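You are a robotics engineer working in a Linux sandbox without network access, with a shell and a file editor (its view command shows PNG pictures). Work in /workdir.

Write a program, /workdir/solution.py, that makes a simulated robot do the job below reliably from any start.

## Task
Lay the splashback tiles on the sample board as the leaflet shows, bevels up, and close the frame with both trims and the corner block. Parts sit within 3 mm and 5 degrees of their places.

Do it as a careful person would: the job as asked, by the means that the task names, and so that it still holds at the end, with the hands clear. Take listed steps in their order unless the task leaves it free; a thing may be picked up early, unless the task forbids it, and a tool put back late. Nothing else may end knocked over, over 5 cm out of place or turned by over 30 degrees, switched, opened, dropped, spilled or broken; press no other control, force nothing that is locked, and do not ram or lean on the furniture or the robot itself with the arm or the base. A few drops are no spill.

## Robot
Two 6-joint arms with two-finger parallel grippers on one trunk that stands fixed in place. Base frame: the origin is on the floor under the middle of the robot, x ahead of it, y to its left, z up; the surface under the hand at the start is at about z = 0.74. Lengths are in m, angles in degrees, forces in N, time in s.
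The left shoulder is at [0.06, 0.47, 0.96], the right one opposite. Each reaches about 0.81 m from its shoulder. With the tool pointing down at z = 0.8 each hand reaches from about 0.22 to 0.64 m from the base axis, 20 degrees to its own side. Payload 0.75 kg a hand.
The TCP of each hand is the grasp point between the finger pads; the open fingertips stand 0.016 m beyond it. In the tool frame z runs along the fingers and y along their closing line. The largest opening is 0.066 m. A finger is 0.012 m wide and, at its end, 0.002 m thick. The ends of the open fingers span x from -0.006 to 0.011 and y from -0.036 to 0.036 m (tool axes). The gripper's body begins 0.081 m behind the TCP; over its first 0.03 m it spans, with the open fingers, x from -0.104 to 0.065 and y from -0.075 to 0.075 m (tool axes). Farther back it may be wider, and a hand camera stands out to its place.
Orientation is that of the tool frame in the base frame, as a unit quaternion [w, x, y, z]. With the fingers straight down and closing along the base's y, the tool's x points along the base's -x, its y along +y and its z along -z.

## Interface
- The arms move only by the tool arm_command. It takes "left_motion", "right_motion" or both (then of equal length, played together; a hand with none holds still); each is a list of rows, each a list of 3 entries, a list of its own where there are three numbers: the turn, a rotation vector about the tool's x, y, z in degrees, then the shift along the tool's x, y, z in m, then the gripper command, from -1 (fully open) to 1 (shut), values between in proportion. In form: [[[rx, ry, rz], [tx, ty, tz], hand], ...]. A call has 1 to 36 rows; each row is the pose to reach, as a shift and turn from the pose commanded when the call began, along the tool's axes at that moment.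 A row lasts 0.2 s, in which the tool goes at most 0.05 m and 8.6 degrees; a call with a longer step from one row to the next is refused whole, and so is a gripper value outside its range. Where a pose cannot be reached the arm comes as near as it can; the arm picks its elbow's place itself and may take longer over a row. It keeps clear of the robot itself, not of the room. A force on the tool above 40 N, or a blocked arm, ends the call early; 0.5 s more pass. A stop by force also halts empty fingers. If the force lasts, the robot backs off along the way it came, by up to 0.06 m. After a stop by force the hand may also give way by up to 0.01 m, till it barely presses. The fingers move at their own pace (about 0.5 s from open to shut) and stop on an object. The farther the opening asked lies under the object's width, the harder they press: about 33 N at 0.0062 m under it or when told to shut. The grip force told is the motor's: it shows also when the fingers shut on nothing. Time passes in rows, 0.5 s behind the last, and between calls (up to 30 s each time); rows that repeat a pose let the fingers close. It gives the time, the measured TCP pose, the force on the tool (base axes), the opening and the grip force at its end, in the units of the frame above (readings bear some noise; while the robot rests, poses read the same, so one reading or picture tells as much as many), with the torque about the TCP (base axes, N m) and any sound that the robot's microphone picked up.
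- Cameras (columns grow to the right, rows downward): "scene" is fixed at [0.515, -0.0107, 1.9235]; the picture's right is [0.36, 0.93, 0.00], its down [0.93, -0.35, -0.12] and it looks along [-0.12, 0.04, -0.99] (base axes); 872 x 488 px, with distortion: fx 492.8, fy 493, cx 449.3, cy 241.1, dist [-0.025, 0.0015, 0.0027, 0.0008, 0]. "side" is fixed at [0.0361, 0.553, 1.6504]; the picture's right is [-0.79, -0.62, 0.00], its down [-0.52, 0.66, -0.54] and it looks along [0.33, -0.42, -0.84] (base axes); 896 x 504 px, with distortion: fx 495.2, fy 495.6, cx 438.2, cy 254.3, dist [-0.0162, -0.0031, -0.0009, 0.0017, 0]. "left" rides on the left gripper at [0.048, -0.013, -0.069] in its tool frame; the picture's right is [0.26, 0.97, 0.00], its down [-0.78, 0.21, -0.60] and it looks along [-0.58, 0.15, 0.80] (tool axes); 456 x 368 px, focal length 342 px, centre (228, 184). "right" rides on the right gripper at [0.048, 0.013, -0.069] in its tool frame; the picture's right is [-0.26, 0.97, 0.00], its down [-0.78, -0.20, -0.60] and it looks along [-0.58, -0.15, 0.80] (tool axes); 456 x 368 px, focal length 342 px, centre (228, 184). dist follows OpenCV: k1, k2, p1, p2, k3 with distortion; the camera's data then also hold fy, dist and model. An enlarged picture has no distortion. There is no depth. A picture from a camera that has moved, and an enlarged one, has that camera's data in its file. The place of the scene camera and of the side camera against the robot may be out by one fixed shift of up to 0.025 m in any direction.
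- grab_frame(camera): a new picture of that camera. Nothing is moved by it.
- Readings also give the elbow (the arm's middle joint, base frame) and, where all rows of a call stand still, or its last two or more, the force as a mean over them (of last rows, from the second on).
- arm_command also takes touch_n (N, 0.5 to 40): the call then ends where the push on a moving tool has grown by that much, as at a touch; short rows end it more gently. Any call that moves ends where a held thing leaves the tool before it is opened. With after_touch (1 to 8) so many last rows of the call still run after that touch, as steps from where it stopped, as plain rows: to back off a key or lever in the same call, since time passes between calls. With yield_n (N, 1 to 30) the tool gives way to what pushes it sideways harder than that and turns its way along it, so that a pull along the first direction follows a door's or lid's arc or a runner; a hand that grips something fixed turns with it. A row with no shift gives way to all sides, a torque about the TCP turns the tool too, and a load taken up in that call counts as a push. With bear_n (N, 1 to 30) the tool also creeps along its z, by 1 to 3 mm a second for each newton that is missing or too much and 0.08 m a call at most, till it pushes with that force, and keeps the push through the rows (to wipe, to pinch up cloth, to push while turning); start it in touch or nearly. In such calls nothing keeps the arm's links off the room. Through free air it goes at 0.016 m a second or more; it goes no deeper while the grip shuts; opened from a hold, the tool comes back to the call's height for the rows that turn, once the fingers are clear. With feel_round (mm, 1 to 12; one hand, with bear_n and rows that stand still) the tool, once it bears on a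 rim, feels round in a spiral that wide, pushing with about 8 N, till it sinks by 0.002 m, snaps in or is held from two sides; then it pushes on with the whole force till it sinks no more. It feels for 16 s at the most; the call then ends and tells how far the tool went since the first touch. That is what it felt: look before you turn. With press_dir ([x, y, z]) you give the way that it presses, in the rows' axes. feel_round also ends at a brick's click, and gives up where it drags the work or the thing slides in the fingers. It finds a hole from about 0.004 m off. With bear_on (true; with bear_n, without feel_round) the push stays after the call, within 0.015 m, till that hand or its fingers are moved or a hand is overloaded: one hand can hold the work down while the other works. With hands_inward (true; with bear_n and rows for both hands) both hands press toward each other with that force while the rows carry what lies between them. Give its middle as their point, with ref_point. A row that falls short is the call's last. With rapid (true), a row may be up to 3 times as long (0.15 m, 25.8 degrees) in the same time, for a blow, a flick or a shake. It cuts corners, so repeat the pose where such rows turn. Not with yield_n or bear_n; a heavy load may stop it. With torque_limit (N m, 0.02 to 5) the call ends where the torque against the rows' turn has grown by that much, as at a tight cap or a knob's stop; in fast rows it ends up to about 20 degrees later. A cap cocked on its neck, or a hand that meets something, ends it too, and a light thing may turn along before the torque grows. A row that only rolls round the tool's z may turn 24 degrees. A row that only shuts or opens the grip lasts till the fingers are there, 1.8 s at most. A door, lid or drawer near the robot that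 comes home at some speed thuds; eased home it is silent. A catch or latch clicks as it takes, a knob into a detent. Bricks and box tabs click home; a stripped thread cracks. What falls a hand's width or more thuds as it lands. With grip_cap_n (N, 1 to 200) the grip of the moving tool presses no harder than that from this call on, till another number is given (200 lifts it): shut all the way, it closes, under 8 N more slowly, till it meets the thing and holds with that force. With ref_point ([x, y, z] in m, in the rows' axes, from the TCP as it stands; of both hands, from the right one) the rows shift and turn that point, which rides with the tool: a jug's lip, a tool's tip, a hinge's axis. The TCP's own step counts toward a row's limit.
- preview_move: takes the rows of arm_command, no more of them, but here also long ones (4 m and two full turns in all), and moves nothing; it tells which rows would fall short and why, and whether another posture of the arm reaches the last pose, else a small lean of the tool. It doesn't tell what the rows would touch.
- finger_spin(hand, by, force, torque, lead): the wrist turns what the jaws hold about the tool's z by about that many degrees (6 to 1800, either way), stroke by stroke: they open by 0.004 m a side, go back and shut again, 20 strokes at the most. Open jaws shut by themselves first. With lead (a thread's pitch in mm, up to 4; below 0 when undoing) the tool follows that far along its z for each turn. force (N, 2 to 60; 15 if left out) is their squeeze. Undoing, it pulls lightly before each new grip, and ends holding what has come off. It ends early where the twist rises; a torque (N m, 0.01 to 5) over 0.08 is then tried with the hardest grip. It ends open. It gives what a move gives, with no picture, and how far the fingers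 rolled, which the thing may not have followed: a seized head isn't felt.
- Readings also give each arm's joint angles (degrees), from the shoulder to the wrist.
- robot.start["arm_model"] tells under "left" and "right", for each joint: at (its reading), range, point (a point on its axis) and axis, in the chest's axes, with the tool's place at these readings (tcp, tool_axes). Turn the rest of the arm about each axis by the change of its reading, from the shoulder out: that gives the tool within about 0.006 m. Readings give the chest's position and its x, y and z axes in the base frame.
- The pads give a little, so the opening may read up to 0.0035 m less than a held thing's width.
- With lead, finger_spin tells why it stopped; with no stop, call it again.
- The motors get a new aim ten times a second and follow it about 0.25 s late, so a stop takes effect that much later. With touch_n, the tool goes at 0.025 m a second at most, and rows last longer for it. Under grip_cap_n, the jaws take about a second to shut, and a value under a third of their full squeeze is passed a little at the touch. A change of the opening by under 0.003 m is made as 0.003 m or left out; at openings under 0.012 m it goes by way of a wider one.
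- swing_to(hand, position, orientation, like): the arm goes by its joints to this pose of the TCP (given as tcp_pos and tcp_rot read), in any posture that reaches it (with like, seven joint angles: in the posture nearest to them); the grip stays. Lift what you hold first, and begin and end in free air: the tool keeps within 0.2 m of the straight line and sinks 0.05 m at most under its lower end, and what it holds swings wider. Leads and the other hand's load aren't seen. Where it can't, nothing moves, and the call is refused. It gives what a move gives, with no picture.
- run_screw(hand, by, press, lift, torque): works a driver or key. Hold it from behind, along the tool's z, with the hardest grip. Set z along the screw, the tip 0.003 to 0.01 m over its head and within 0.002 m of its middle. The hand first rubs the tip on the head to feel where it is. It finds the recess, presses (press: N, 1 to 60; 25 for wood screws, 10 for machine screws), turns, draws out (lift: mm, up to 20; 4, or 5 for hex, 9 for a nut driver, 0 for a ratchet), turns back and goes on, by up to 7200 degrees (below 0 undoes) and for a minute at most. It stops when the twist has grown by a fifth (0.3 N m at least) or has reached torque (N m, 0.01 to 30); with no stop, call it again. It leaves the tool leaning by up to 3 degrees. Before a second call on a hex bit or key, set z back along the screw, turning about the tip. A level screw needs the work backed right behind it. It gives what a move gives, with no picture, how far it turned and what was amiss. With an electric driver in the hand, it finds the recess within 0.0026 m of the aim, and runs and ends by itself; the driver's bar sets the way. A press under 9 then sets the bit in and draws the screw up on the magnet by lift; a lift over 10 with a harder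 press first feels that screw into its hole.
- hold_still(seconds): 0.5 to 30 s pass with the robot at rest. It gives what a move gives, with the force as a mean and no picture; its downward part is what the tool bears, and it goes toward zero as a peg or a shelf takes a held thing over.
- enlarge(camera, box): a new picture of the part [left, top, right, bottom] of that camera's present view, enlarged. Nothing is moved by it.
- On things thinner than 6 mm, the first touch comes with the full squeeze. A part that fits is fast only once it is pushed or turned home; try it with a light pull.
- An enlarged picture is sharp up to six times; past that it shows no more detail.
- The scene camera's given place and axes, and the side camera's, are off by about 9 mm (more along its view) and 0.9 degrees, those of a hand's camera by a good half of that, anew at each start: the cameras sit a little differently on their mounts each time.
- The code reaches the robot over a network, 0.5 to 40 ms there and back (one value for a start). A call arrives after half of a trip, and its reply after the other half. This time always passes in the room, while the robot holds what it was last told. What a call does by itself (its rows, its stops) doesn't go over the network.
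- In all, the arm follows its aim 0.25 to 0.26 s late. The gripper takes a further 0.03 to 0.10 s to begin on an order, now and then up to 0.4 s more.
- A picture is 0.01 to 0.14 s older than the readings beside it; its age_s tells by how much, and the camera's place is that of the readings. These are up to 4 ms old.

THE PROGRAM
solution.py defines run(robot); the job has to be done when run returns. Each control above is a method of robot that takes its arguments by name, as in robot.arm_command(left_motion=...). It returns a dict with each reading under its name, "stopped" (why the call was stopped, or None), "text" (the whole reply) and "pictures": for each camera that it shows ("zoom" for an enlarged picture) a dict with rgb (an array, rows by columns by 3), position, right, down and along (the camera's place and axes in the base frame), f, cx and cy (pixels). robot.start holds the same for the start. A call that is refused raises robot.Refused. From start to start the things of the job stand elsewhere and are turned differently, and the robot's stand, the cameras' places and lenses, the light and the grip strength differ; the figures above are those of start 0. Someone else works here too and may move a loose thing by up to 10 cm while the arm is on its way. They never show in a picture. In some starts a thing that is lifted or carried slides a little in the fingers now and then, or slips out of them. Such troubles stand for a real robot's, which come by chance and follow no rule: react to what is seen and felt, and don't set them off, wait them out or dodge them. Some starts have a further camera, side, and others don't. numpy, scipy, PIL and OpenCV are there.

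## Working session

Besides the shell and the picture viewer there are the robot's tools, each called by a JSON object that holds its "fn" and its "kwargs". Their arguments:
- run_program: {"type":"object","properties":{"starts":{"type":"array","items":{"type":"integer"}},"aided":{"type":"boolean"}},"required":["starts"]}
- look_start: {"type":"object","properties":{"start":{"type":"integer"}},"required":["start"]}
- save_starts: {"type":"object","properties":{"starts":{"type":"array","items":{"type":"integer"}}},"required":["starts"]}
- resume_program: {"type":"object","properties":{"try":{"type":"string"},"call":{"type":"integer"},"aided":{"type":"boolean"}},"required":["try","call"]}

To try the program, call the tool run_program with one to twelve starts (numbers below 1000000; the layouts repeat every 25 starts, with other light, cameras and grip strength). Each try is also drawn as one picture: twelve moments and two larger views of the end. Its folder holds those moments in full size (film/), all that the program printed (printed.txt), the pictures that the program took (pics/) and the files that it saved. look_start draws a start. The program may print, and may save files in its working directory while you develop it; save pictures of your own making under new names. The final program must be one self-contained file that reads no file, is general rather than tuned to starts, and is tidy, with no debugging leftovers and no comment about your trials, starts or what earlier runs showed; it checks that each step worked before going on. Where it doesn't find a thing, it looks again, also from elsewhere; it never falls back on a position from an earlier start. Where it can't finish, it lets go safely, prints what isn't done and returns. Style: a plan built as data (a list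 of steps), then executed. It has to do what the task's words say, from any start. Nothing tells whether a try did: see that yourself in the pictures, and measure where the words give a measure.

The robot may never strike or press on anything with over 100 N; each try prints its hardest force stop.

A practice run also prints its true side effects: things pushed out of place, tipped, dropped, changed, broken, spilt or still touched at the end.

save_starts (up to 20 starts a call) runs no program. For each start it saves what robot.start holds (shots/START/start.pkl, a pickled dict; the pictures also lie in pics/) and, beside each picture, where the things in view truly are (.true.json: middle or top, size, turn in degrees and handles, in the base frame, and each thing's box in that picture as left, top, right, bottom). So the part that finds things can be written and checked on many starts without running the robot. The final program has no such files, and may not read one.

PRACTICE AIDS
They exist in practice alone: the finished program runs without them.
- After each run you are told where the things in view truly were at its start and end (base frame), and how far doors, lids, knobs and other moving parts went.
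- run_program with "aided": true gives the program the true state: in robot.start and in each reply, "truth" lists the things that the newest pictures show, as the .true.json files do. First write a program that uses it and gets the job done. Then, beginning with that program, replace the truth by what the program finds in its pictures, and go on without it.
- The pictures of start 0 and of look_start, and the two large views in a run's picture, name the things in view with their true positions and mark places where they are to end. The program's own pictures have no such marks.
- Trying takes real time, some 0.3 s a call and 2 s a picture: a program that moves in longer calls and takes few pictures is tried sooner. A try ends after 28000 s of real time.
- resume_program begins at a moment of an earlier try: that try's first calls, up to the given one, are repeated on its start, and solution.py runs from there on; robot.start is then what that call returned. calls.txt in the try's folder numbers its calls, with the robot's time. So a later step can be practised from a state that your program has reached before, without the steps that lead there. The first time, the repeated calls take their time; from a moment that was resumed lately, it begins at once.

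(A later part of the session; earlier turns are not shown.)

```bash
cd /workdir && cat src/e_fingers.py src/f_kin.py src/g_arm.py
```

```text
# ---------------------------------------------------------------- the fingers in their camera

TIP = np.array([3.3, 0, 15.7]) * MM
# Outline of a finger as its camera sees it, as (x, y beyond its pad, z) in the tool frame.
FINGER_OUTLINE = np.array([(16.3, 19.7, -25), (8.2, 1.7, 15.7), (8.2, 0, 15.7),
                           (-1.7, 0, 15.7), (-16.3, 4.1, -25)]) * MM
FINGER_BLADE = np.vstack([FINGER_OUTLINE, np.array([(15, 3, -25), (-16, 19, -25), (-24, 7, -48), (20, 30, -48)]) * MM])
FINGER_ROOT = np.array([(14, 1.4, -35), (-10, -2.7, -35), (-24, -2, -40), (14, 20, -35), (-24, 20, -40)]) * MM


def finger(points, sign, width):
    return (points + (0, width / 2, 0)) * (1, sign, 1)


def outline_stations(width):
    """Points along both fingers' outlines, their directions, and the side that faces outward."""
    points, along, signs = [], [], []
    for sign in (-1, 1):
        corners = finger(FINGER_OUTLINE, sign, width)
        for k, count in ((0, 14), (2, 10), (3, 14)):
            shares = np.linspace(0.12, 0.88, count)[:, None]
            points.append(corners[k] + shares * (corners[k + 1] - corners[k]))
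            along.append(np.tile(unit(corners[k + 1] - corners[k]), (count, 1)))
            signs.append(np.full(count, sign))
    return np.concatenate(points), np.concatenate(along), np.concatenate(signs)


def outline_profile(view, mount, width, steps):
    """Brightness across the fingers' outlines, from inside to outside."""
    points, along, signs = outline_stations(width)
    pixels = view.project(mount, points)
    tangent = unit(view.project(mount, points + along * MM) - pixels)
    normal = np.c_[-tangent[:, 1], tangent[:, 0]] * signs[:, None]
    track = pixels[:, None] + normal[:, None] * steps[None, :, None]
    brightness = sum(view.sample(track + t * tangent[:, None]) for t in (-1, 0, 1)).mean(-1) / 3
    return points, pixels, normal, brightness, view.shows(track).all(1)


def fit_mount(shots, nominal):
    """The camera's pose in the tool frame, from (view, opening) pairs, and the share that fits."""
    def contrast(mount):
        profiles = [outline_profile(view, mount, width, np.array([-5.0, 5.0])) for view, width in shots]
        return sum(np.clip(np.log((b[shown, 1] + 10) / (b[shown, 0] + 10)), -1, 1).sum()
                   for _, _, _, b, shown in profiles)

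    offsets = itertools.product(np.arange(-12, 13, 2) * MM, np.arange(-12, 13, 2) * MM, (-8 * MM, 0, 8 * MM))
    mount = max((shifted(nominal, nominal[:3, :3] @ offset) for offset in offsets), key=contrast)
    information = np.diag(spread(5, 5, 0.5, 0.5) ** -2.0)
    for reach in (12, 8, 4, 3, 3):
        steps = np.arange(-reach - 1, reach + 1.1, 0.25)
        matrix, pull, fits = information.copy(), -information @ difference(mount, nominal), []
        for view, width in shots:
            points, pixels, normal, brightness, shown = outline_profile(view, mount, width, steps)
            rise = cv2.GaussianBlur(brightness[:, 8:] - brightness[:, :-8], (7, 1), 1.5)
            dark = brightness[:, :1] + 15
            found = steps[4:-4][np.argmax(rise / (brightness[:, :-8] + 60), 1)]
            clear = shown & (rise.max(1) > 0.4 * dark[:, 0])
            jacobian = np.array([((view.project(nudged(mount, step), points) - pixels) * normal).sum(1) / 1e-5
                                 for step in np.eye(6) * 1e-5]).T
            weight = clear / (1 + (found / (reach / 2)) ** 2) ** 2
            matrix += jacobian.T @ (jacobian * weight[:, None])
            pull += jacobian.T @ (weight * found)
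            fits.append(clear & (np.abs(found) < 1.2))
        mount = nudged(mount, np.linalg.solve(matrix, pull))
    return mount, np.mean(fits)


def hide_fingers(view, mount, width):
    margins = np.array(list(itertools.product((-1, 1), repeat=3))) * 0.7 * MM
    for sign, points in itertools.product((-1, 1), (FINGER_BLADE, FINGER_ROOT)):
        view.hide(mount, (finger(points, sign, width)[:, None] + margins).reshape(-1, 3))


# ---------------------------------------------------------------- arm kinematics

UPPER_ARM, FOREARM, WRIST_TO_TCP = 0.30585, 0.3, 0.19973
TOOL_IN_WRIST = np.array([[0, 0, 1.0], [0, 1, 0], [-1, 0, 0]])
SHOULDERS = {"left": np.array([0.06, 0.47, 0.96]), "right": np.array([0.06, -0.47, 0.96])}


def chain(side, q):
    """Elbow, wrist and tool pose. Joints: azimuth, shoulder, elbow, roll, pitch, roll; zero is straight ahead."""
    rotation = rot_z(q[0]) @ rot_y(q[1])
    elbow = SHOULDERS[side] + rotation[:, 0] * UPPER_ARM
    rotation = rotation @ rot_y(q[2])
    wrist = elbow + rotation[:, 0] * FOREARM
    rotation = rotation @ rot_x(q[3]) @ rot_y(q[4]) @ rot_x(q[5])
    return elbow, wrist, frame(rotation @ TOOL_IN_WRIST, wrist + rotation[:, 0] * WRIST_TO_TCP)


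def forward(side, q):
    return chain(side, q)[2]


def joints_for(side, pose):
    """Elbow-up joint angles; beyond reach the elbow comes out as zero."""
    wrist = pose[:3, 3] - WRIST_TO_TCP * pose[:3, 2] - SHOULDERS[side]
    bend = np.arccos(np.clip((wrist @ wrist - UPPER_ARM ** 2 - FOREARM ** 2) / (2 * UPPER_ARM * FOREARM), -1, 1))
    lift = -np.arctan2(wrist[2], np.hypot(*wrist[:2])) \
        - np.arctan2(FOREARM * np.sin(bend), UPPER_ARM + FOREARM * np.cos(bend))
    azimuth = np.arctan2(wrist[1], wrist[0])
    m = (rot_z(azimuth) @ rot_y(lift + bend)).T @ pose[:3, :3] @ TOOL_IN_WRIST.T
    return np.array([azimuth, lift, bend, np.arctan2(m[1, 0], -m[2, 0]),
                     np.arccos(np.clip(m[0, 0], -1, 1)), np.arctan2(m[0, 1], m[0, 2])])


def camera_mount(side):
    """Where the hand's camera is said to sit in the tool frame."""
    s = 1 if side == "right" else -1
    axes = np.array([(-0.2568 * s, 0.9665, 0), (-0.7751, -0.2061 * s, -0.5973), (-0.5773, -0.1533 * s, 0.802)])
    return frame(Rotation.from_matrix(axes.T).as_matrix(), (47.8 * MM, 12.7 * MM * s, -69.65 * MM))


def friction_band(q):
    """Reading minus command of each joint: the middle of its range of rest, and half its width."""
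    upper, fore = np.cos(q[1]), np.cos(q[1] + q[2])
    hand = fore * np.cos(q[4]) - np.sin(q[1] + q[2]) * np.sin(q[4]) * np.cos(q[3])
    elbow = 4.1 * fore + 0.9 * hand
    shoulder = 6.95 * upper + elbow
    return (np.array([0, 0.137 * shoulder, 0.1 * elbow, 0, 0.4 * hand, 0]) * DEG,
            np.array([0.13, 0.1 * shoulder, 0.35, 0.14, 0.25, 0.2]) * DEG)


# ---------------------------------------------------------------- one arm

OPEN = 66 * MM
JOINT_ZERO = np.array([0, 78.77, 11.23, 0, 0, 0]) * DEG
JOINT_LOW = np.array([-125, -105, 23, -120, 15, -170]) * DEG
JOINT_HIGH = np.array([125, -9.4, 155, 120, 122, 170]) * DEG
JOINT_LEVER = np.array([0.6, 0.55, 0.35, 0.2, 0.2, 0.1])
JOINT_STIFFNESS = np.array([70, 270, 260, 38, 38, 20])
JOINT_SIGN = {"left": np.array([-1, 1, 1, -1, 1, -1]), "right": np.ones(6)}
# What may part the true tool from the read one: joint zeros, the base, the fingers, and a local rest.
LOCAL_SPREAD = spread(0.7, 0.5, 0.15, 0.15)
ERROR_SPREAD = np.r_[np.array([1.5, 0.8, 0.8, 2.2, 2.2, 2.2]) * DEG, np.array([25, 25, 4]) * MM,
                     0.3 * DEG, 0.3 * DEG, spread(1, 1.5, 0.3, 0.3), LOCAL_SPREAD]


def between(start, end, share):
    return nudged(start, difference(end, start) * share)


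class Arm:
    """Keeps track of an arm's command, friction and errors; poses are true ones, in the room."""

    def __init__(self, robot, side):
        self.robot, self.side = robot, side
        self.mount = camera_mount(side)
        self.errors, self.doubt = np.zeros(len(ERROR_SPREAD)), np.diag(ERROR_SPREAD ** 2)
        self.edges = np.zeros((2, 6))
        self.sense = np.zeros(6)
        self.opening = OPEN
        self.busy, self.calibrated = True, False
        self.load = self.grip = self.source = None
        self.read(robot.start)
        self.aim = self.q - friction_band(self.q)[0]
        self.looked_at = self.q

    def read(self, reply):
        side = self.side
        q = np.radians(reply[f"{side}_joint angles"])[[0, 1, 3, 4, 5, 6]] * JOINT_SIGN[side] - JOINT_ZERO
        miss = reply[f"{side}_tcp_pos"] - forward(side, q)[:3, 3]
        self.q = q + np.linalg.pinv(rates(lambda v: forward(side, v), q)[:3]) @ miss
        self.width, self.stopped = reply[f"{side}_gripper_width"], reply.get("stopped")
        self.force = reply[f"{side}_contact_force"]

    def tool_at(self, q, errors=None):
        e = self.errors if errors is None else errors
        base = frame(turn([e[9], e[10], 0]), SHOULDERS[self.side] + e[6:9])
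        tool = shifted(forward(self.side, q + e[:6]), -SHOULDERS[self.side]) @ nudged(np.eye(4), e[11:17])
        return nudged(base @ tool, e[17:])

    def joints_at(self, pose):
        e = self.errors
        base = frame(turn([e[9], e[10], 0]), SHOULDERS[self.side] + e[6:9])
        tool = inverse(base) @ nudged(pose, -e[17:]) @ inverse(nudged(np.eye(4), e[11:17]))
        return joints_for(self.side, shifted(tool, SHOULDERS[self.side])) - e[:6]

    @property
    def tool(self):
        return self.tool_at(self.q)

    def expected_camera(self, view):
        """The pose of the hand's camera for this view, its covariance, and its rates over the errors."""
        q = self.q + np.linalg.pinv(rates(lambda v: forward(self.side, v), self.q), 0.02) @ difference(
            view.given @ inverse(camera_mount(self.side)), forward(self.side, self.q))
        kept = np.r_[np.ones(17), np.full(6, np.exp(-np.linalg.norm(q - self.looked_at) / (40 * DEG)))]
        self.errors, self.looked_at = self.errors * kept, q
        self.doubt = self.doubt * np.outer(kept, kept) + np.diag((1 - kept ** 2) * ERROR_SPREAD ** 2)
        change = rates(lambda e: self.tool_at(q, e) @ self.mount, self.errors)
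        covariance = change @ self.doubt @ change.T + np.diag(spread(0.15, 0.15, 0.04, 0.04) ** 2)
        return self.tool_at(q) @ self.mount, covariance, change

    def learn(self, expected, found):
        """Takes in where a fit, begun from expected_camera, has found the camera."""
        camera, covariance, change = expected
        gain = self.doubt @ change.T @ np.linalg.inv(covariance)
        self.errors = self.errors + gain @ difference(found.camera, camera)
        self.doubt = self.doubt - gain @ (covariance - found.covariance) @ gain.T

    def lag(self, q, sense):
        middle, half = friction_band(q)
        return middle - sense * half + np.where(sense > 0, self.edges[0], self.edges[1]) * np.abs(sense)

    def send(self, aims, opening=None):
        """Plays joint commands as rows, splitting any that is too long."""
        self.opening = self.opening if opening is None else opening
        grip = float(np.clip(1 - 2 * self.opening / OPEN, -1, 1))
        steps = []
        for last, aim in zip([self.aim] + list(aims), aims):
            step = difference(forward(self.side, aim), forward(self.side, last))
            count = int(max(np.linalg.norm(step[:3]) / 0.045, np.linalg.norm(step[3:]) / (7.8 * DEG))) + 1
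            steps += [last + (aim - last) * (k + 1) / count for k in range(count)]
        for first in range(0, len(steps), 36):
            origin = inverse(forward(self.side, self.aim))
            moves = [origin @ forward(self.side, aim) for aim in steps[first:first + 36]]
            rows = [[np.degrees(turn_vector(m[:3, :3])).tolist(), m[:3, 3].tolist(), grip] for m in moves]
            self.read(self.robot.arm_command(**{f"{self.side}_motion": rows}))
            self.aim = steps[first:first + 36][-1]
            if self.stopped:
                self.aim, self.sense = self.q - friction_band(self.q)[0], np.zeros(6)
                raise Trouble(f"the {self.side} arm was stopped: {self.stopped}")

    def set_fingers(self, opening):
        self.send([self.aim] * 2, opening)

    def follow(self, path, opening=None, free=True):
        """Runs along a path of joint angles, with each command set beyond its joint's friction."""
        path, start = np.clip(path, JOINT_LOW - DEG, JOINT_HIGH + 0.6 * DEG), self.q
        idle = np.abs(path - start).max(0) * JOINT_LEVER < 0.25 * MM
        aims, anchor = [], start
        for q in path:
            moved = np.abs(q - anchor) > 0.02 * DEG
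            self.sense = np.where(moved, np.sign(q - anchor), self.sense) * ~idle
            anchor = np.where(moved, q, anchor)
            aims.append(q - self.lag(q, self.sense))
        self.send(aims, opening)
        if free:
            moved = (self.q - start) * self.sense > 0.3 * DEG
            surprise = np.clip(self.q - path[-1], -0.6 * DEG, 0.6 * DEG) * moved * 0.3
            self.edges += surprise * np.array([self.sense > 0, self.sense < 0])

    def line(self, start, end, speed):
        """Joint angles along a straight line, easing into its end."""
        step = difference(end, start)
        length = max(np.linalg.norm(step[:3]), np.linalg.norm(step[3:]) * 0.15)
        shares = 1 - (1 - np.linspace(0, 1, int(length / (speed * 0.2)) + 3)[1:]) ** 1.5
        return [self.joints_at(between(start, end, share)) for share in shares]

    def loaded(self, q, force):
        """Where the soft joints have to be sent for the fingertips to exert this force at q."""
        return q + force @ rates(lambda v: forward(self.side, v) @ frame(None, TIP), q)[:3] / JOINT_STIFFNESS

    def glide(self, pose, speed=0.06, **options):
        self.follow(self.line(self.tool, pose, speed), **options)

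    def nudge(self, steps):
        """Adds these joint steps to the present commands, one row for each."""
        aims = [self.aim]
        for step in steps:
            sense = np.where(np.abs(step) * JOINT_LEVER > 0.1 * MM, np.sign(step), self.sense)
            aims.append(aims[-1] + step + (sense - self.sense) * friction_band(self.q)[1] * 0.6)
            self.sense = sense
        self.send(aims[1:])

    def settle(self, miss, tolerance, tries):
        """Shrinks miss(tool pose) without the shoulder and the elbow, whose jerks are too long for that."""
        for _ in range(tries):
            left = miss(self.tool)
            if np.abs(left).max() < tolerance:
                break
            ease = np.array([0.6 * (np.abs(left).max() > 1.6 * MM), 0, 0, 1, 1, 1])
            rate = np.array([miss(self.tool_at(self.q + step)) - left for step in np.diag(ease) * 1e-4]).T / 1e-4
            self.nudge([-ease * np.linalg.solve(rate.T @ rate + 0.04 ** 2 * np.eye(6), rate.T @ left)])

    def rock(self, force, spin):
        """Exerts this force and turns the hand by this angle, one way and then the other."""
        swing = (self.loaded(self.q, force) - self.q) * (1, 0, 0, 1, 1, 1) + np.eye(6)[5] * spin
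        self.nudge(np.outer(np.diff(np.sin(np.linspace(0, 2 * np.pi, 17))), swing))

    def dip(self, q, depth):
        """The joint step by which the shoulder alone lowers the tool by this depth."""
        return np.eye(6)[1] * depth / np.linalg.norm((forward(self.side, q)[:3, 3] - SHOULDERS[self.side])[:2])

    def descend(self, pose):
        """Goes down to the pose; tells by how much the tool stays above it."""
        self.glide(pose)
        for _ in range(2):
            if (self.tool - pose)[2, 3] > 1.2 * MM and self.force[2] < 11:
                self.nudge([self.dip(self.q, (self.tool - pose)[2, 3] - 0.5 * MM)])
        return (self.tool - pose)[2, 3]

    def swing(self, q):
        """Goes by the robot's own planning, after which the commanded pose is known exactly."""
        pose = forward(self.side, q)
        x, y, z, w = Rotation.from_matrix(pose[:3, :3]).as_quat()
        self.read(self.robot.swing_to(hand=self.side, position=pose[:3, 3].tolist(), orientation=[w, x, y, z]))
        self.aim, self.sense = q, np.zeros(6)
```

```bash
cd /workdir && cat src/h_plan.py
```

```text
# ---------------------------------------------------------------- the hand's shape and reach

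DOWN = np.diag([-1.0, 1.0, -1.0])
FINGER_SHELL = np.array([(x, y, 15.7 - back) for back in (0, 2.5, 5, 8, 12, 17, 23, 30, 40)
                         for x in np.linspace(-2.2 - 0.36 * back, 8.7 + 0.2 * back, 5)
                         for y in (0, 1.9 + 0.44 * back)] + lattice((-32, 32, 4), (0, 26, 2), (-48, -48, 1))) * MM
BODY = [np.array(part) * MM for part in (
    lattice((-32, 32, 3), (-77, 77, 9), (-104, -74, 2)), lattice((33, 69, 4), (-30, 30, 5), (-92, -59, 2)),
    [(x, y, z) for x, z in ((-70, -83), (-106, -83), (-124, -108), (-90, -130), (-30, -100)) for y in (-24, 0, 24)],
    lattice((-45, 45, 3), (-35, 35, 2), (-200, -110, 4)))]
PLATE_FRONT, PLATE_TOP = 0.186, 0.845
JOINT_EASE = np.array([10, 2, 6, 25, 10, 20]) * DEG


def hand_points(width):
    return np.vstack([finger(FINGER_SHELL, -1, width), finger(FINGER_SHELL, 1, width), *BODY])


def crowding(gap):
    """What a narrow gap costs."""
    return (max(3.5 * MM - gap, 0) / (1.5 * MM)) ** 2 if gap > 1.0 * MM else np.inf


def plate_gap(arm, q, points):
    """How far these points of the tool stay from the plate on which the arms stand."""
    points = apply(forward(arm.side, q), points)
    return np.maximum(points[:, 0] - PLATE_FRONT, points[:, 2] - PLATE_TOP).min()


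def strain(arm, pose):
    """What a pose costs the arm: more near its limits, and endless beyond them."""
    q = arm.joints_at(pose)
    room = np.minimum(q - JOINT_LOW, JOINT_HIGH - q)
    if room.min() <= 0:
        return np.inf
    return 0.6 * np.exp(-room / JOINT_EASE).sum() + 0.05 * q[3] ** 2 + 0.02 * q[5] ** 2 \
        + crowding(plate_gap(arm, q, HAND) / 3 + MM)


def grip_styles(shape):
    """(cost, tool pose in the thing's frame) of the ways to take it across its width."""
    length, tall = shape.size[0], shape.size[2] > TILE_HEIGHT
    height = 6.5 * MM if tall else 1.6 * MM
    offsets = (0, -0.15, 0.15, -0.3, 0.3) if shape.size[1] < 0.1 * length else (0, -0.13, 0.13)
    tilts = np.array([0, 12, 22, 30, 37, 43, -12, -22, -30, -35]) * DEG
    rolls = np.array([0, -6, 6] if tall else [0]) * DEG
    styles = []
    for tilt, roll, offset in itertools.product(tilts, rolls, offsets):
        rotation = rot_x(roll) @ rot_y(-tilt) @ DOWN
        tip = np.array([offset * length, 0, height + 5.5 * MM * abs(np.sin(tilt))])
        cost = 1.3 * tilt ** 2 + 0.2 * (tilt < 0) + 25 * abs(roll) + 15 * offset ** 2 + 10 * abs(offset) * length
        styles.append((cost, frame(rotation, tip - rotation @ TIP)))
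    return styles


def squared(grip):
    """The grip as the pads make it: the thing midway between them, its width along their closing line."""
    held = inverse(grip)
    along, across = unit(held[:3, 0] * (1, 0, 1)), np.array([0, np.sign(held[1, 1]), 0])
    return inverse(frame(np.c_[along, across, np.cross(along, across)], held[:3, 3] * (1, 0, 1)))


def leanings():
    """Tool orientations, leaning to all sides and spun all round."""
    leans = [np.eye(3)] + [turn(heading(side * DEG) * tilt * DEG)
                           for tilt in (15, 25, 33, 40, 46) for side in range(0, 360, 15)]
    return np.array([lean @ rot_z(spin * DEG) @ DOWN for lean in leans for spin in range(0, 360, 30)])


LEANINGS = leanings()
HAND = hand_points(OPEN)
SHUT_FINGERS = hand_points(0.0)[:2 * len(FINGER_SHELL)]
GRASP_ROOM, RELEASE_ROOM = 11 * MM, 7 * MM
PUSH_HEIGHT, PUSH_RUN_UP = 2.8 * MM, 4 * MM
DRAG_LENGTH, DRAG_LAG = 75 * MM, 5 * MM
FLICK_HEIGHT, FLICK_LENGTH, FLICK_RISE, FLICK_ROOM = 5 * MM, 20 * MM, 13 * MM, 24 * MM
# (cost, spin, lean, distance back, distance inward) of the places to look from, the cheapest first.
LOOKOUTS = sorted((abs(spin) / 20 + abs(lean) / 12 + 20 * back + 10 * abs(pull), spin * DEG, lean * DEG, back, pull)
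                  for spin in (0, -25, 25, -50, 50, -90, 90) for lean in (0, 12, -12, 24)
                  for back in (0, 0.025, 0.05, 0.09) for pull in np.arange(-0.06, 0.13, 0.02))
# Pairs of joint steps by which a route may leave its start and come to its goal: raised, or drawn in.
DETOURS = sorted(itertools.product(np.array([(0, 0, 0, 0, 0, 0), (0, -10, 0, 0, 10, 0), (0, -22, 0, 0, 22, 0),
                                             (0, -12, 18, 0, -4, 0), (0, -25, 37, 0, -8, 0),
                                             (0, -40, 60, 0, -12, 0)]) * DEG, repeat=2),
                 key=lambda pair: np.abs(pair).sum())


def fingertip(rotation, direction):
    """From the TCP to where the shut fingers first meet a tile's side, at the height of their lowest corner."""
    points = SHUT_FINGERS @ rotation.T
    lowest = points[:, 2].min()
    points = points[points[:, 2] < lowest + TILE_HEIGHT - BEVEL[1] - PUSH_HEIGHT + 0.5 * MM]
    lead = points @ direction
    point = points[lead > lead.max() - 0.6 * MM].mean(0)
    return np.r_[(point + direction * (lead.max() - point @ direction))[:2], lowest]


# ---------------------------------------------------------------- planning

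@dataclass
class Carry:
    """The pose is the part's present one, turned within its symmetry so that the grip fits it."""
    cost: float
    arm: Arm
    part: Thing
    pose: np.ndarray
    grip: np.ndarray
    spots: list


@dataclass
class Stroke:
    """A move of the shut fingertips, from the tool pose start by shift."""
    cost: float
    arm: Arm
    start: np.ndarray
    shift: np.ndarray


@dataclass
class Spot:
    """A pose in which a part may be left; one that goes on pins is let go above it, and drops."""
    cost: float
    pose: np.ndarray
    drop: float = 0.0


def cheapest(options):
    best = min(options, key=lambda option: option.cost, default=None)
    return best if best and best.cost < np.inf else None


class Planner:
    """Chooses grips, spots and strokes that the arms can reach and that touch nothing else."""

    def __init__(self, room, arms):
        self.room, self.arms = room, arms

    def change(self, arm):
        return 0.5 * any(other.busy for other in self.arms if other is not arm)

    def hold(self, arm, part, grip, spots, taking=False):
        """(cost, spot, the part's pose there) of the best spot at which to have the part in this grip."""
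        points = hand_points(part.shape.size[1] + (GRASP_ROOM if taking else RELEASE_ROOM))
        best = (np.inf, None, None)
        for spot in spots:
            for turned in part.shape.turns if spot.cost < best[0] else ():
                pose = spot.pose @ turned
                tool = shifted(pose @ grip, UP * spot.drop)
                cost = spot.cost + strain(arm, tool) + 0.1 * (part is arm.load) * (1 - pose[:3, 0] @ part.pose[:3, 0])
                if cost < best[0]:
                    cost += crowding(self.room.clearance(apply(tool, points), self.room.support(pose[:3, 3]), part))
                if cost < best[0]:
                    best = (cost, spot, pose)
        return best

    def holds(self, part, spots, taking=False):
        """The same for each arm and style of grip that is possible at all."""
        found = {(arm, k): self.hold(arm, part, grip if taking else squared(grip), spots, taking)
                 for arm in self.arms for k, (_, grip) in enumerate(grip_styles(part.shape))}
        return {key: hold for key, hold in found.items() if hold[0] < np.inf}

    def join(self, part, takes, puts, spots):
        styles = grip_styles(part.shape)
        return cheapest(Carry(takes[arm, k][0] + puts[arm, k][0] + styles[k][0] + self.change(arm), arm, part,
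                              takes[arm, k][2], styles[k][1], spots)
                        for arm, k in takes if (arm, k) in puts)

    def carry(self, parts, spots):
        """The best way to bring one of the parts to one of the spots, if need be by way of a free place."""
        puts = self.holds(parts[0], spots)
        takes = {part: self.holds(part, [Spot(0, part.pose)], True) for part in parts}
        direct = cheapest(filter(None, (self.join(part, takes[part], puts, spots) for part in parts)))
        if direct or not puts or not any(takes.values()):
            return direct
        relays = []
        for spot in self.free_spots(parts[0]):
            midway = self.holds(parts[0], [spot], True)
            onward = self.join(parts[0], midway, puts, spots)
            for part in parts if onward else ():
                relay = self.join(part, takes[part], midway, [spot])
                if relay:
                    relay.cost += onward.cost
                    relays.append(relay)
            if len(relays) >= 12 * len(parts):
                break
        return cheapest(relays)

    def gap(self, part, pose):
        return self.room.clearance(apply(pose, part.shape.sole), self.room.support(pose[:3, 3]), part)

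    def free_spots(self, part, margin=8 * MM):
        """Free places on the table or the slab, those between the arms first."""
        places = itertools.product(np.arange(0.25, 0.6, 0.025), np.arange(-0.3, 0.31, 0.03))
        for x, y in sorted(places, key=lambda place: np.hypot(place[0] - 0.3, 1.5 * place[1])):
            level = self.room.support(np.array([x, y, 0]))
            for yaw in np.arange(0, part.shape.period, 30 * DEG):
                pose = flat(x, y, level, yaw)
                corners = apply(pose, part.shape.corners)
                if corners[:, 0].min() > self.room.front and all(self.room.support(c) == level for c in corners) \
                        and self.gap(part, pose) > margin:
                    yield Spot(0, pose)

    def sweep(self, part, start, end):
        """The least gap beside a part that slides from start to end."""
        count = int(np.linalg.norm(end[:3, 3] - start[:3, 3]) / (8 * MM)) + 3
        return min(self.gap(part, between(start, end, share)) for share in np.linspace(0, 1, count)[1:])

    def staging(self, part, goal):
        """Spots short of a tile's goal, where the fingers may find room and from which it can be pushed home."""
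        offsets = [(-back, side) for back in (8, 10, 12, 14, 17, 21, 27, 35, 45, 60, 75, 90, 105)
                   for side in (0, -2, -3.5, 2)]
        offsets += [(-back, way * side) for side in (8, 10, 12, 14, 17, 21) for way in (-1, 1) for back in (2, 3)]
        spots = []
        for offset in np.array(offsets) * MM:
            pose, lane = (shifted(goal, self.room.board.pose[:3, :2] @ shift)
                          for shift in (offset, np.where(np.abs(offset) < 5 * MM, offset, np.sign(offset) * 5 * MM)))
            cost = np.abs(offset).max() / 0.03 + np.abs(offset).min() / 0.02 + crowding(self.gap(part, pose))
            if cost < np.inf and self.room.support(pose[:3, 3]) > TABLE_Z:
                cost += max(1 - self.sweep(part, pose, lane) / (2 * MM), 0) ** 2
            if cost < 8 and self.room.support(pose[:3, 3]) > TABLE_Z:
                spots.append(Spot(cost, pose))
        return sorted(spots, key=lambda spot: spot.cost)

    def stroke(self, part, costs, contacts, offset, shift):
        """The best stroke from one of the (cost, point) contacts; costs rate LEANINGS, offset places the TCP."""
        level, points, options = self.room.support(part.place), hand_points(0.0), []
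        for arm, (extra, point) in itertools.product(self.arms, contacts):
            wrists = [p - LEANINGS @ (TIP + UP * WRIST_TO_TCP) - SHOULDERS[arm.side] for p in (point, point + shift)]
            for k in np.flatnonzero(np.linalg.norm(wrists, axis=2).max(0) < UPPER_ARM + FOREARM + 0.02):
                options.append((costs[k] + extra + self.change(arm), k, arm, point))
        best = Stroke(np.inf, None, None, None)
        for cost, k, arm, point in sorted(options, key=lambda option: option[0]):
            if cost >= best.cost:
                break
            start = frame(LEANINGS[k], point - offset(LEANINGS[k]))
            end = shifted(start, shift)
            cost += max(strain(arm, pose) for pose in (start, end))
            if cost < best.cost:
                cost += crowding(min(self.room.clearance(apply(pose, points), level, part) for pose in (start, end)))
            if cost < best.cost:
                best = Stroke(cost, arm, start, shift)
        return cheapest([best])

    def side_stroke(self, part, contacts, ahead, shift):
        """A stroke against the part's side, with the fingertips leading."""
        costs = 1 - LEANINGS[:, 2, 2] ** 2 + 0.6 * np.abs(LEANINGS[:, :, 0] @ ahead) \
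            + 3 * np.maximum(0.35 - LEANINGS[:, :, 2] @ ahead, 0)
        return self.stroke(part, costs, contacts, lambda rotation: fingertip(rotation, ahead), shift)

    def push(self, tile, goal, extra):
        """(stroke, direction, expected pose) of the next push on a tile's side that brings it nearer its goal."""
        error = (goal[:3, 3] - tile.place) * (1, 1, 0)
        twist = wrap(yaw_of(goal) - yaw_of(tile.pose), tile.shape.period)
        if abs(twist) > 20 * DEG or not self.room.rests(tile) or self.room.support(tile.place) == TABLE_Z:
            return None
        half = np.array(tile.shape.size[:2]) / 2
        faces = [(heading(yaw_of(tile.pose) + k * np.pi / 2), *np.roll(half, k)) for k in range(4)]
        for ahead, depth, width in sorted(faces, key=lambda face: -error @ face[0] - abs(twist) * face[2] / 2):
            aside, left = np.cross(UP, ahead), error @ ahead
            if left + abs(twist) * width < 0.6 * MM or left < -0.5 * MM or left < 0.15 * abs(error @ aside):
                continue
            along = max(left, 0.3 * MM) if left < 25 * MM else min(left - 12 * MM, 35 * MM)
            moves = [np.clip(error @ aside + lane, -0.4 * along, 0.4 * along)
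                     for lane in ((0,) if left < 25 * MM else (0, -3 * MM, 3 * MM))]
            ends = [nudged(tile.pose, np.r_[ahead * along + aside * across, 0, 0, twist]) for across in moves]
            gaps = [min(self.sweep(tile, tile.pose, end), 2.5 * MM) for end in ends]
            across, end = moves[np.argmax(gaps)], ends[np.argmax(gaps)]
            if max(gaps) < -3 * MM and along > 6 * MM:
                continue
            gyration = depth ** 2 + width ** 2
            ideal = np.clip(-(gyration * twist + depth * across) / along, 9 * MM - width, width - 9 * MM)
            shift = ahead * (along - ideal * twist + PUSH_RUN_UP + extra) + aside * (across - depth * twist)
            face = tile.place - ahead * (depth + PUSH_RUN_UP) + UP * PUSH_HEIGHT
            contacts = [(abs(slide) * (along / gyration / (2 * DEG) + 20), face + aside * (ideal + slide))
                        for slide in np.arange(-28, 29, 7) * MM if abs(ideal + slide) < width - 4 * MM]
            stroke = self.side_stroke(tile, contacts, ahead, shift)
            if stroke:
                return stroke, ahead, end
        return None

    def flick(self, part):
        """The same for a rising push that tips a toppled part back on to its face."""
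        options = []
        for ahead in (part.pose[:3, 1], -part.pose[:3, 1]) if self.room.rests(part) else ():
            clear = shifted(part.pose, ahead * FLICK_ROOM)
            if self.room.support(clear[:3, 3]) == self.room.support(part.place) \
                    and self.sweep(part, part.pose, clear) > 2 * MM:
                face = part.place - ahead * (part.shape.size[1] / 2 + PUSH_RUN_UP) + UP * FLICK_HEIGHT
                stroke = self.side_stroke(part, [(0, face)], ahead, ahead * FLICK_LENGTH + UP * FLICK_RISE)
                options += [(stroke, ahead, shifted(part.pose, ahead * sum(part.shape.size[1:]) / 2))] if stroke else []
        return min(options, key=lambda option: option[0].cost, default=None)

    def press(self, part, contacts, shift):
        """A stroke that bears on the part's top at one of the (cost, distance along it) contacts.

        It draws the part from a little behind its middle, so that a trim does not roll over.
        """
        def lowest(rotation):
            points = SHUT_FINGERS @ rotation.T
            return points[points[:, 2] < points[:, 2].min() + 0.6 * MM].mean(0)

        costs = 1.5 * (1 - LEANINGS[:, 2, 2] ** 2) + np.abs(LEANINGS[:, 2, 0])
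        contacts = [(cost, apply(part.pose, (along, 0, part.shape.size[2])) - unit(shift) * 5 * MM)
                    for cost, along in contacts]
        return self.stroke(part, costs, contacts, lowest, shift)

    def drag(self, part, spots):
        """The next stroke that draws a part which cannot be taken toward a place where it can."""
        puts, styles = self.holds(part, spots), grip_styles(part.shape)
        if not puts or self.holds(part, [Spot(0, part.pose)], True) and self.room.support(part.place) > TABLE_Z:
            return None
        reach, now = max(part.shape.size[0] / 2 - 10 * MM, 0), self.gap(part, part.pose)
        contacts = [(0.3 * abs(share), share * reach) for share in (0, -0.5, 0.5, -1, 1)]
        front = min(self.room.front, apply(part.pose, part.shape.corners)[:, 0].min())
        best = Stroke(np.inf, None, None, None)
        for length, angle in itertools.product((0.025, 0.05, 0.08, 0.12, 0.17, 0.25), np.arange(0, 360, 30) * DEG):
            end, cost = shifted(part.pose, heading(angle) * length), length / 0.03
            if cost < best.cost and apply(end, part.shape.corners)[:, 0].min() > front:
                cost += 2 * np.exp((min(now, 0) - self.sweep(part, part.pose, end)) / (3 * MM))
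                takes = self.holds(part, [Spot(0, end)], True) if cost < min(best.cost, 30) else {}
                cost += min((take[0] + styles[k][0] + min(puts.get((arm, k), [np.inf])[0], 5)
                             for (arm, k), take in takes.items()), default=np.inf)
                stroke = cost < best.cost and self.press(part, contacts, heading(angle) * min(length + DRAG_LAG, DRAG_LENGTH))
                if stroke and cost + stroke.cost < best.cost:
                    best = Stroke(cost + stroke.cost, stroke.arm, stroke.start, stroke.shift)
        return cheapest([best])

    def lookout(self, arm, rotation, point, distance=0.075):
        """A tool pose, turned about like this, from which the hand's camera shows the point; None if there is none."""
        best = Spot(np.inf, None)
        inward = unit((SHOULDERS[arm.side] - point) * (1, 1, 0))
        for cost, spin, lean, back, pull in LOOKOUTS:
            if cost >= best.cost:
                break
            turned = turn(np.cross(UP, inward) * lean) @ rot_z(spin) @ rotation
            pose = frame(turned, point - turned @ (-0.012 - 0.2 * back, 0, distance + back) + inward * pull)
            pose = shifted(pose, UP * max(self.room.ceiling - apply(pose, HAND)[:, 2].min(), 0))
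            x, y, depth = apply(inverse(pose @ arm.mount), point)
            cost += 8 * (max(-y / depth - 0.25, 0) + max(abs(x) / depth - 0.3, 0))
            if cost < best.cost and strain(arm, pose) < 4 and self.room.headroom(apply(pose, HAND)) > 0:
                best = Spot(cost, pose)
        return best.pose

    def route(self, arm, start, goal, points):
        """Joint angles from start to goal that keep these points of the tool clear of everything."""
        def gap(q):
            return min(self.room.headroom(apply(arm.tool_at(q), points)), plate_gap(arm, q, points))

        wanted, best = min(gap(start), gap(goal), 20 * MM) - 2 * MM, (-np.inf, None)
        for out, back in DETOURS:
            knots = np.array([start, *np.clip([start + out, goal + back], JOINT_LOW, JOINT_HIGH), goal])
            times = np.r_[0, np.cumsum(np.abs(np.diff(knots, axis=0) * (1.6, 1.6, 1.3, 1, 1, 1)).max(1) + 1e-6)]
            shares = np.linspace(0, 1, int(times[-1] / (5.5 * DEG)) + 4)[1:]
            shares = (shares + (1 - np.cos(shares * np.pi)) / 2) / 2
            path = np.array([np.interp(shares * times[-1], times, column) for column in knots.T]).T
            for q in path[:-1]:
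                tool = arm.tool_at(q)
                lift = self.room.ceiling - apply(tool, points)[:, 2].min()
                q[1] -= max(lift, 0) / np.linalg.norm((tool[:3, 3] - SHOULDERS[arm.side])[:2])
            best = max(best, (min(map(gap, path)), list(path)), key=lambda pair: pair[0])
            if best[0] >= wanted:
                break
        return best[1]
```

```bash
cd /workdir && cat src/i_hands.py
```

```text
# ---------------------------------------------------------------- what the hands do

NEARBY = spread(0.8, 0.01, 0.01, 0.8)
HELD = np.array([6 * MM, 0.3 * MM, 3 * MM, 0.3 * DEG, 4 * DEG, 0.15 * DEG])
# Spin against the arm's heading, and tilt, of the views by which an arm learns its errors.
CALIBRATION = np.array([(0, 10), (70, 6), (140, -22), (-30, 25), (-85, 12)]) * DEG
PRESS_FORCE, FLOOR_FRICTION = 10.0, 0.5
HOVER, PIN_ENTRY, PIN_ENTERED, PIN_APPROACH = 15.5 * MM, 12.8 * MM, 10.3 * MM, 6.5 * MM
# How far below its release a load is sent on its pins, with the force along it and the turn that rock it there.
ROCKING = np.array([(0, 3, 0), (1.5, 0, 1.5), (3, 4, 0), (4, 0, 2)]) * (MM, 1, DEG)
PIN_SEARCH = np.array([(0, 0), (0, 0), (0.7, 0), (-0.7, 0), (0, 0.9), (0, -0.9), (1.4, 0), (-1.4, 0),
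                       (0.6, 0.6), (-0.6, -0.6), (0.6, -0.6), (-0.6, 0.6)]) * MM


def park_joints(side):
    sign = np.sign(SHOULDERS[side][1])
    return joints_for(side, frame(rot_z(-sign * 90 * DEG) @ DOWN, (0.08, 0.2 * sign, 1.02)))


def level_miss(pose, goal, points):
    """How far, seen from above, these points lie from where the goal would have them."""
    return (apply(pose, points) - apply(goal, points))[:, :2].ravel()


class Hands:
    """Moves one arm at a time while the other waits out of the scene camera's view."""

    def __init__(self, robot, room):
        self.robot, self.room = robot, room
        self.arms = [Arm(robot, side) for side in SHOULDERS]
        self.planner = Planner(room, self.arms)

    def outline(self, arm, opening=None):
        """Points of the hand and its load, in the tool frame."""
        points = hand_points(arm.width if opening is None else opening)
        return points if arm.load is None else np.vstack([points, apply(inverse(arm.grip), arm.load.shape.corners)])

    def hoisted(self, pose, points):
        return shifted(pose, UP * max(self.room.ceiling - apply(pose, points)[:, 2].min(), 0))

    def travel(self, arm, pose, opening=None):
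        """Rises clear of all things and goes to the pose, or to above it where it lies lower."""
        for other in self.arms:
            if other is not arm:
                self.park(other)
        arm.busy, points = True, np.vstack([self.outline(arm), self.outline(arm, opening)])
        start = self.hoisted(arm.tool, points)
        rise = arm.line(arm.tool, start, 0.08) if start[2, 3] > arm.tool[2, 3] + 6 * MM else []
        if rise and opening not in (None, arm.opening):
            arm.follow(rise)
            rise = []
        goal = arm.joints_at(self.hoisted(pose, points))
        arm.follow(rise + self.planner.route(arm, arm.joints_at(start), goal, points), opening)
        if arm.load:
            arm.load.pose = arm.tool @ inverse(arm.grip)
        if np.abs((arm.q - np.clip(goal, JOINT_LOW, JOINT_HIGH)) * JOINT_LEVER).max() > 0.03:
            raise Trouble(f"the {arm.side} arm does not get where it is sent")

    def withdraw(self, arm):
        """Rises clear of all things, and makes sure of the commanded pose."""
        points = self.outline(arm)
        arm.glide(self.hoisted(arm.tool, points))
        arm.swing(arm.aim)

    def park(self, arm):
        if arm.busy:
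            if arm.calibrated:
                self.travel(arm, arm.tool_at(park_joints(arm.side)), OPEN)
            arm.swing(park_joints(arm.side))
            arm.busy = False

    def picture(self, arm):
        return View(self.robot.grab_frame(camera=arm.side)["pictures"][arm.side])

    def glance(self, arm):
        """A view past the fingers, and where the camera is expected to be for it."""
        view = self.picture(arm)
        hide_fingers(view, arm.mount, arm.width)
        view.screens = [Thing("leaflet", self.room.leaflet @ frame(rot_x(90 * DEG)))]
        return view, arm.expected_camera(view)

    def look(self, arm, part=None, guesses=(), rough=False):
        """Corrects the arm's errors from its camera, and finds the part from the best (pose, doubt) guess."""
        view, expected = self.glance(arm)
        camera, covariance, _ = expected
        start = align_roughly(view, camera, self.room.things) if rough else camera
        results, carried = [], part is not None and part is arm.load
        for pose, doubt in guesses or [(None, None)]:
            others = [replace(thing) for thing in self.room.things if thing is not part]
            twins = [replace(part, pose=pose)] if part else []
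            doubts = {**dict.fromkeys(others[1:], NEARBY), **dict.fromkeys(twins, doubt)}
            found = fit([view], camera, covariance, others + twins, doubts,
                        (20, 12, 8, 4, 2, 2) if rough else (14, 8, 4, 2, 2), start, carried)
            present = [thing for thing in others if not found.refutes(thing)]
            surprise = difference(found.camera, camera)
            plausible = surprise @ np.linalg.solve(covariance, surprise) < 20 and others[0] in present
            if plausible and found.share(*present, *twins) > 0.6 and all(
                    found.confirms(twin, 6 if carried else 10)
                    and twin.place[2] > self.room.support(twin.place) - 1.5 * MM for twin in twins):
                merit = sum(found.matched[twin].sum() for twin in twins) * (0.85 if doubt is ASKEW else 1)
                results.append((merit, found, twins))
                if found.share(*twins) > 0.85:
                    break
        if not results:
            return False
        _, found, twins = max(results, key=lambda result: result[0])
        arm.learn(expected, found)
        if part:
            part.pose = arm.tool @ arm.mount @ inverse(found.camera) @ twins[0].pose if carried else twins[0].pose
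        return True

    def inspect(self, arm, part, rotation):
        """Finds a part from close by: lying flat if the picture allows it, else askew."""
        lookout = self.planner.lookout(arm, rotation, part.place)
        if lookout is None:
            raise Trouble(f"there is no place from which to look at the {part.kind}")
        self.travel(arm, lookout, OPEN)
        level = flat(*part.place[:2], self.room.support(part.place), yaw_of(part.pose))
        guesses = [(pose, LYING) for pose in near_misses(level, part.shape)]
        guesses.insert(len(guesses) if self.room.rests(part) else 0, (part.pose, ASKEW))
        if not self.look(arm, part, guesses):
            raise Trouble(f"the {part.kind} is not where it should be")

    def scout(self):
        """Goes over the table with the hands' cameras, for parts that the scene camera has not found."""
        for y, x in itertools.product(np.arange(-0.6, 0.61, 0.2), (0.3, 0.48, 0.66)):
            sight = np.array([x, y, TABLE_Z])
            arm = min(self.arms, key=lambda arm: np.linalg.norm(sight - SHOULDERS[arm.side]))
            pose = self.planner.lookout(arm, rot_z(np.arctan2(*(sight - SHOULDERS[arm.side])[1::-1])) @ DOWN, sight, 0.17)
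            if pose is not None and self.room.missing(*STOCK):
                self.travel(arm, pose, OPEN)
                self.look(arm)
                view, (camera, *_) = self.glance(arm)
                self.room.mask(view, camera)
                self.room.search([view], camera)

    def calibrate(self, arm):
        """Finds the camera's place on the hand, then the arm's errors from views that agree with each other."""
        shoulder, board = SHOULDERS[arm.side], self.room.board.pose
        corner = apply(board, np.clip(apply(inverse(board), shoulder), (-0.17, -0.27, 0), (-0.03, -0.03, 0)))
        sights = sorted((p.place for p in self.room.parts), key=lambda p: np.linalg.norm(p - (corner + shoulder) / 2))
        fitting, agreed = 0, []
        for (spin, tilt), sight in zip(itertools.cycle(CALIBRATION), [corner] * 2 + sights[:2] + [corner] + sights):
            if agreed.count(False) == 2 or not any(agreed):
                arm.doubt, agreed = np.diag(ERROR_SPREAD ** 2), []
            rotation = rot_z(np.arctan2(*(sight - shoulder)[1::-1]) + spin) @ rot_y(-tilt) @ DOWN
            lookout = self.planner.lookout(arm, rotation, sight, 0.12 if agreed else 0.2)
            if lookout is None:
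                continue
            self.travel(arm, lookout, OPEN)
            if fitting < 0.7:
                shots = []
                for opening in (OPEN / 2, OPEN):
                    arm.set_fingers(opening)
                    shots.append((self.picture(arm), arm.width))
                arm.mount, fitting = fit_mount(shots, camera_mount(arm.side))
            agreed.append(fitting >= 0.7 and self.look(arm, rough=True))
            if sum(agreed) == len(CALIBRATION):
                arm.calibrated = True
                return
        raise Trouble(f"the {arm.side} arm cannot be calibrated")

    def check_load(self, arm):
        if not -5 * MM < arm.width - arm.load.shape.size[1] < 2 * MM:
            raise Trouble(f"the {arm.load.kind} is not held")

    def take(self, arm, part, grip):
        width, tool = part.shape.size[1], part.pose @ grip
        self.travel(arm, tool, width + GRASP_ROOM)
        view, (camera, covariance, _) = self.glance(arm)
        if fit([view], camera, covariance, self.room.things, {}).refutes(part):
            raise Trouble(f"the {part.kind} has gone from under the hand")
        arm.settle(lambda pose: level_miss(pose, tool, [TIP]), 2.5 * MM, 2)
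        if arm.descend(tool) > 3 * MM:
            raise Trouble(f"the fingers do not get down round the {part.kind}")
        arm.set_fingers(width - 9 * MM)
        miss = (part.place - (arm.tool @ inverse(grip))[:3, 3]) @ arm.tool[:3, :3]
        arm.load, arm.grip, arm.source = part, squared(grip @ frame(None, -miss)), part.pose
        self.check_load(arm)

    def look_at_load(self, arm, closely=False):
        """Finds how the load lies in the fingers; only the scene camera tells how far along a trim is held."""
        part, grip = arm.load, squared(arm.grip)
        trim = part.kind.endswith("trim")
        self.check_load(arm)
        slips = [flat(slide * MM, 0, 0) for slide in ((0,) if trim else (0, -6, 6, -12, 12))]
        slips += [frame(rot_y(angle * DEG)) for angle in (-10, 10)]
        doubt = HELD * (1, 1, 1, 1, min(part.shape.size[0] / 0.05, 1), 1)
        if not self.look(arm, part, [(arm.tool @ inverse(grip) @ slip, doubt) for slip in slips]):
            raise Trouble(f"the {part.kind} does not lie well in the fingers")
        if trim:
            part.pose = part.pose @ flat((inverse(part.pose) @ arm.tool - grip)[0] @ np.r_[TIP, 1], 0, 0)
            if closely:
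                self.room.refine(part)
        arm.grip = inverse(part.pose) @ arm.tool

    def choose(self, arm, spots):
        """The best of the spots for the load as it is held, and the load's pose there."""
        _, spot, pose = self.planner.hold(arm, arm.load, arm.grip, spots)
        if spot is None:
            raise Trouble(f"the {arm.load.kind} cannot be set down as it is held")
        return spot, pose

    def lower(self, arm, height):
        """Brings the load straight down until its middle would be at this height."""
        arm.glide(shifted(arm.tool, UP * (height - (arm.tool @ inverse(arm.grip))[2, 3])), 0.03, free=False)
        arm.load.pose = arm.tool @ inverse(arm.grip)

    def release(self, arm):
        part, arm.load = arm.load, None
        arm.set_fingers(part.shape.size[1] + RELEASE_ROOM)
        part.pose = flat(*part.place[:2], self.room.support(part.place), yaw_of(part.pose))

    def set_down(self, arm, pose):
        """Lowers the load on to a level place; tells whether it has met nothing on the way."""
        corners = arm.load.shape.corners
        arm.glide(shifted(pose, UP * HOVER) @ arm.grip)
        arm.settle(lambda tool: level_miss(tool @ inverse(arm.grip), pose, corners), 1.0 * MM, 5)
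        self.lower(arm, pose[2, 3] - 2 * MM)
        return apply(arm.load.pose, corners)[:, 2].max() - pose[2, 3] < 4.5 * MM

    def thread(self, arm, pose, drop):
        """Lowers the load over its pins; tells whether they have entered.

        The shoulder alone brings it to them: its arc is known beforehand, however the joint jerks.
        """
        def arrival(tool):
            q = arm.joints_at(tool)
            return arm.tool_at(q + arm.dip(q, (tool @ inverse(arm.grip) - entry)[2, 3])) @ inverse(arm.grip)

        def height():
            return (arm.tool @ inverse(arm.grip) - pose)[2, 3]

        part, entry = arm.load, shifted(pose, UP * PIN_ENTRY)
        holes, q = [(x, 0, 0) for x in part.shape.holes], arm.joints_at(entry @ arm.grip)
        arm.glide(arm.tool_at(q - arm.dip(q, PIN_APPROACH)))
        self.look_at_load(arm, closely=True)
        arm.settle(lambda tool: level_miss(arrival(tool), entry, holes), 0.7 * MM, 8)
        q, start = arm.q, height()
        for depth in start - np.array([6, 3]) * MM:
            if height() > PIN_ENTERED:
                arm.follow(np.linspace(arm.q, q + arm.dip(q, depth), 6)[1:], free=False)
        if height() > PIN_ENTERED:
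            return False
        for depth, force, spin in ROCKING:
            arm.glide(shifted(pose, UP * (drop - depth)) @ arm.grip, 0.03, free=False)
            if height() < drop + 1.2 * MM:
                break
            arm.rock(pose[:3, 0] * force, spin)
        arm.glide(arm.tool, free=False)
        self.look_at_load(arm)
        misses = np.abs(apply(part.pose, holes) - apply(pose, holes))
        return misses[:, 2].mean() < 6.5 * MM + drop / 2 and (misses < (3.5 * MM, 3.5 * MM, TRIM_HEIGHT)).all()

    def put(self, arm, spots):
        """Brings the load to one of the spots, and lets go only once it is down."""
        part = arm.load
        spot, pose = self.choose(arm, spots)
        for offset in PIN_SEARCH if spot.drop else PIN_SEARCH[:2]:
            self.travel(arm, pose @ arm.grip)
            self.look_at_load(arm)
            spot, pose = self.choose(arm, spots)
            if np.abs(level_miss(part.pose, pose, [(-0.1, 0, 0), (0.1, 0, 0)])).max() > 0.02:
                self.travel(arm, pose @ arm.grip)
                self.look_at_load(arm)
            if self.thread(arm, pose @ flat(*offset, 0), spot.drop) if spot.drop else self.set_down(arm, pose):
                return self.release(arm)
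        raise Trouble(f"the {part.kind} does not go down")

    def put_aside(self, arm):
        """Sets the load down without a look at it: on a free place, or else where it was taken."""
        part = arm.load
        if part and arm.width < arm.opening + 2 * MM:
            self.room.parts.remove(part)
            arm.load = None
        elif part:
            _, spot, pose = self.planner.hold(arm, part, arm.grip, list(itertools.islice(self.planner.free_spots(part), 60)))
            pose = pose if spot else arm.source
            self.travel(arm, pose @ arm.grip)
            self.lower(arm, pose[2, 3])
            self.release(arm)

    def carry(self, plan):
        arm, part, planned = plan.arm, plan.part, plan.pose
        part.pose = planned
        self.inspect(arm, part, (part.pose @ plan.grip)[:3, :3])
        if np.abs(level_miss(part.pose, planned, part.shape.corners)).max() < 4 * MM:
            self.take(arm, part, plan.grip)
            self.put(arm, plan.spots)

    def poise(self, arm, start):
        """Brings the shut fingertips over the start of a stroke, after a look from there."""
        self.travel(arm, start, OPEN)
        self.look(arm)
        arm.set_fingers(0.0)
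        arm.settle(lambda pose: level_miss(pose, start, [TIP]), 2 * MM, 2)

    def push(self, part, stroke, ahead, expected):
        """Pushes a part by its side, stopping short at first because the joints move in jerks; it forces nothing."""
        def shortfall(pose):
            return np.maximum((apply(end, [TIP]) - apply(pose, [TIP])) @ ahead, 0)

        arm, start, end = stroke.arm, stroke.start, shifted(stroke.start, stroke.shift)
        self.poise(arm, start)
        if arm.descend(start) > 3.5 * MM:
            raise Trouble(f"the fingers do not get down beside the {part.kind}")
        arm.glide(shifted(end, -ahead * 0.8 * MM), 0.025, free=False)
        if shortfall(arm.tool) < 8 * MM:
            arm.settle(shortfall, 0.35 * MM, 3)
        arm.glide(shifted(arm.tool, UP * 0.03 - ahead * 3 * MM), 0.08)
        part.pose = expected

    def bear_on(self, stroke):
        """Presses the shut fingertips on a part's top and draws them along, if the stroke has a shift."""
        arm, start = stroke.arm, shifted(stroke.start, -UP * 1.5 * MM)
        self.poise(arm, start)
        arm.glide(shifted(start, UP * 4 * MM))
        start = shifted(start, UP * max((arm.tool - start)[2, 3] - 4 * MM, 0) * (arm.force[2] > 11))
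        down = -UP * PRESS_FORCE
        along = down + unit(stroke.shift) * PRESS_FORCE * FLOOR_FRICTION
        path = arm.line(start, shifted(start, stroke.shift), 0.035)
        arm.follow([arm.loaded(arm.joints_at(start), force) for force in (down / 3, down * 2 / 3, down, down, along)]
                   + [arm.loaded(q, along) for q in path], free=False)
        height = (arm.tool - stroke.start)[2, 3]
        arm.follow([arm.loaded(arm.q, force) for force in (down, down / 2)]
                   + arm.line(arm.tool, shifted(arm.tool, UP * 0.03), 0.05))
        return height
```

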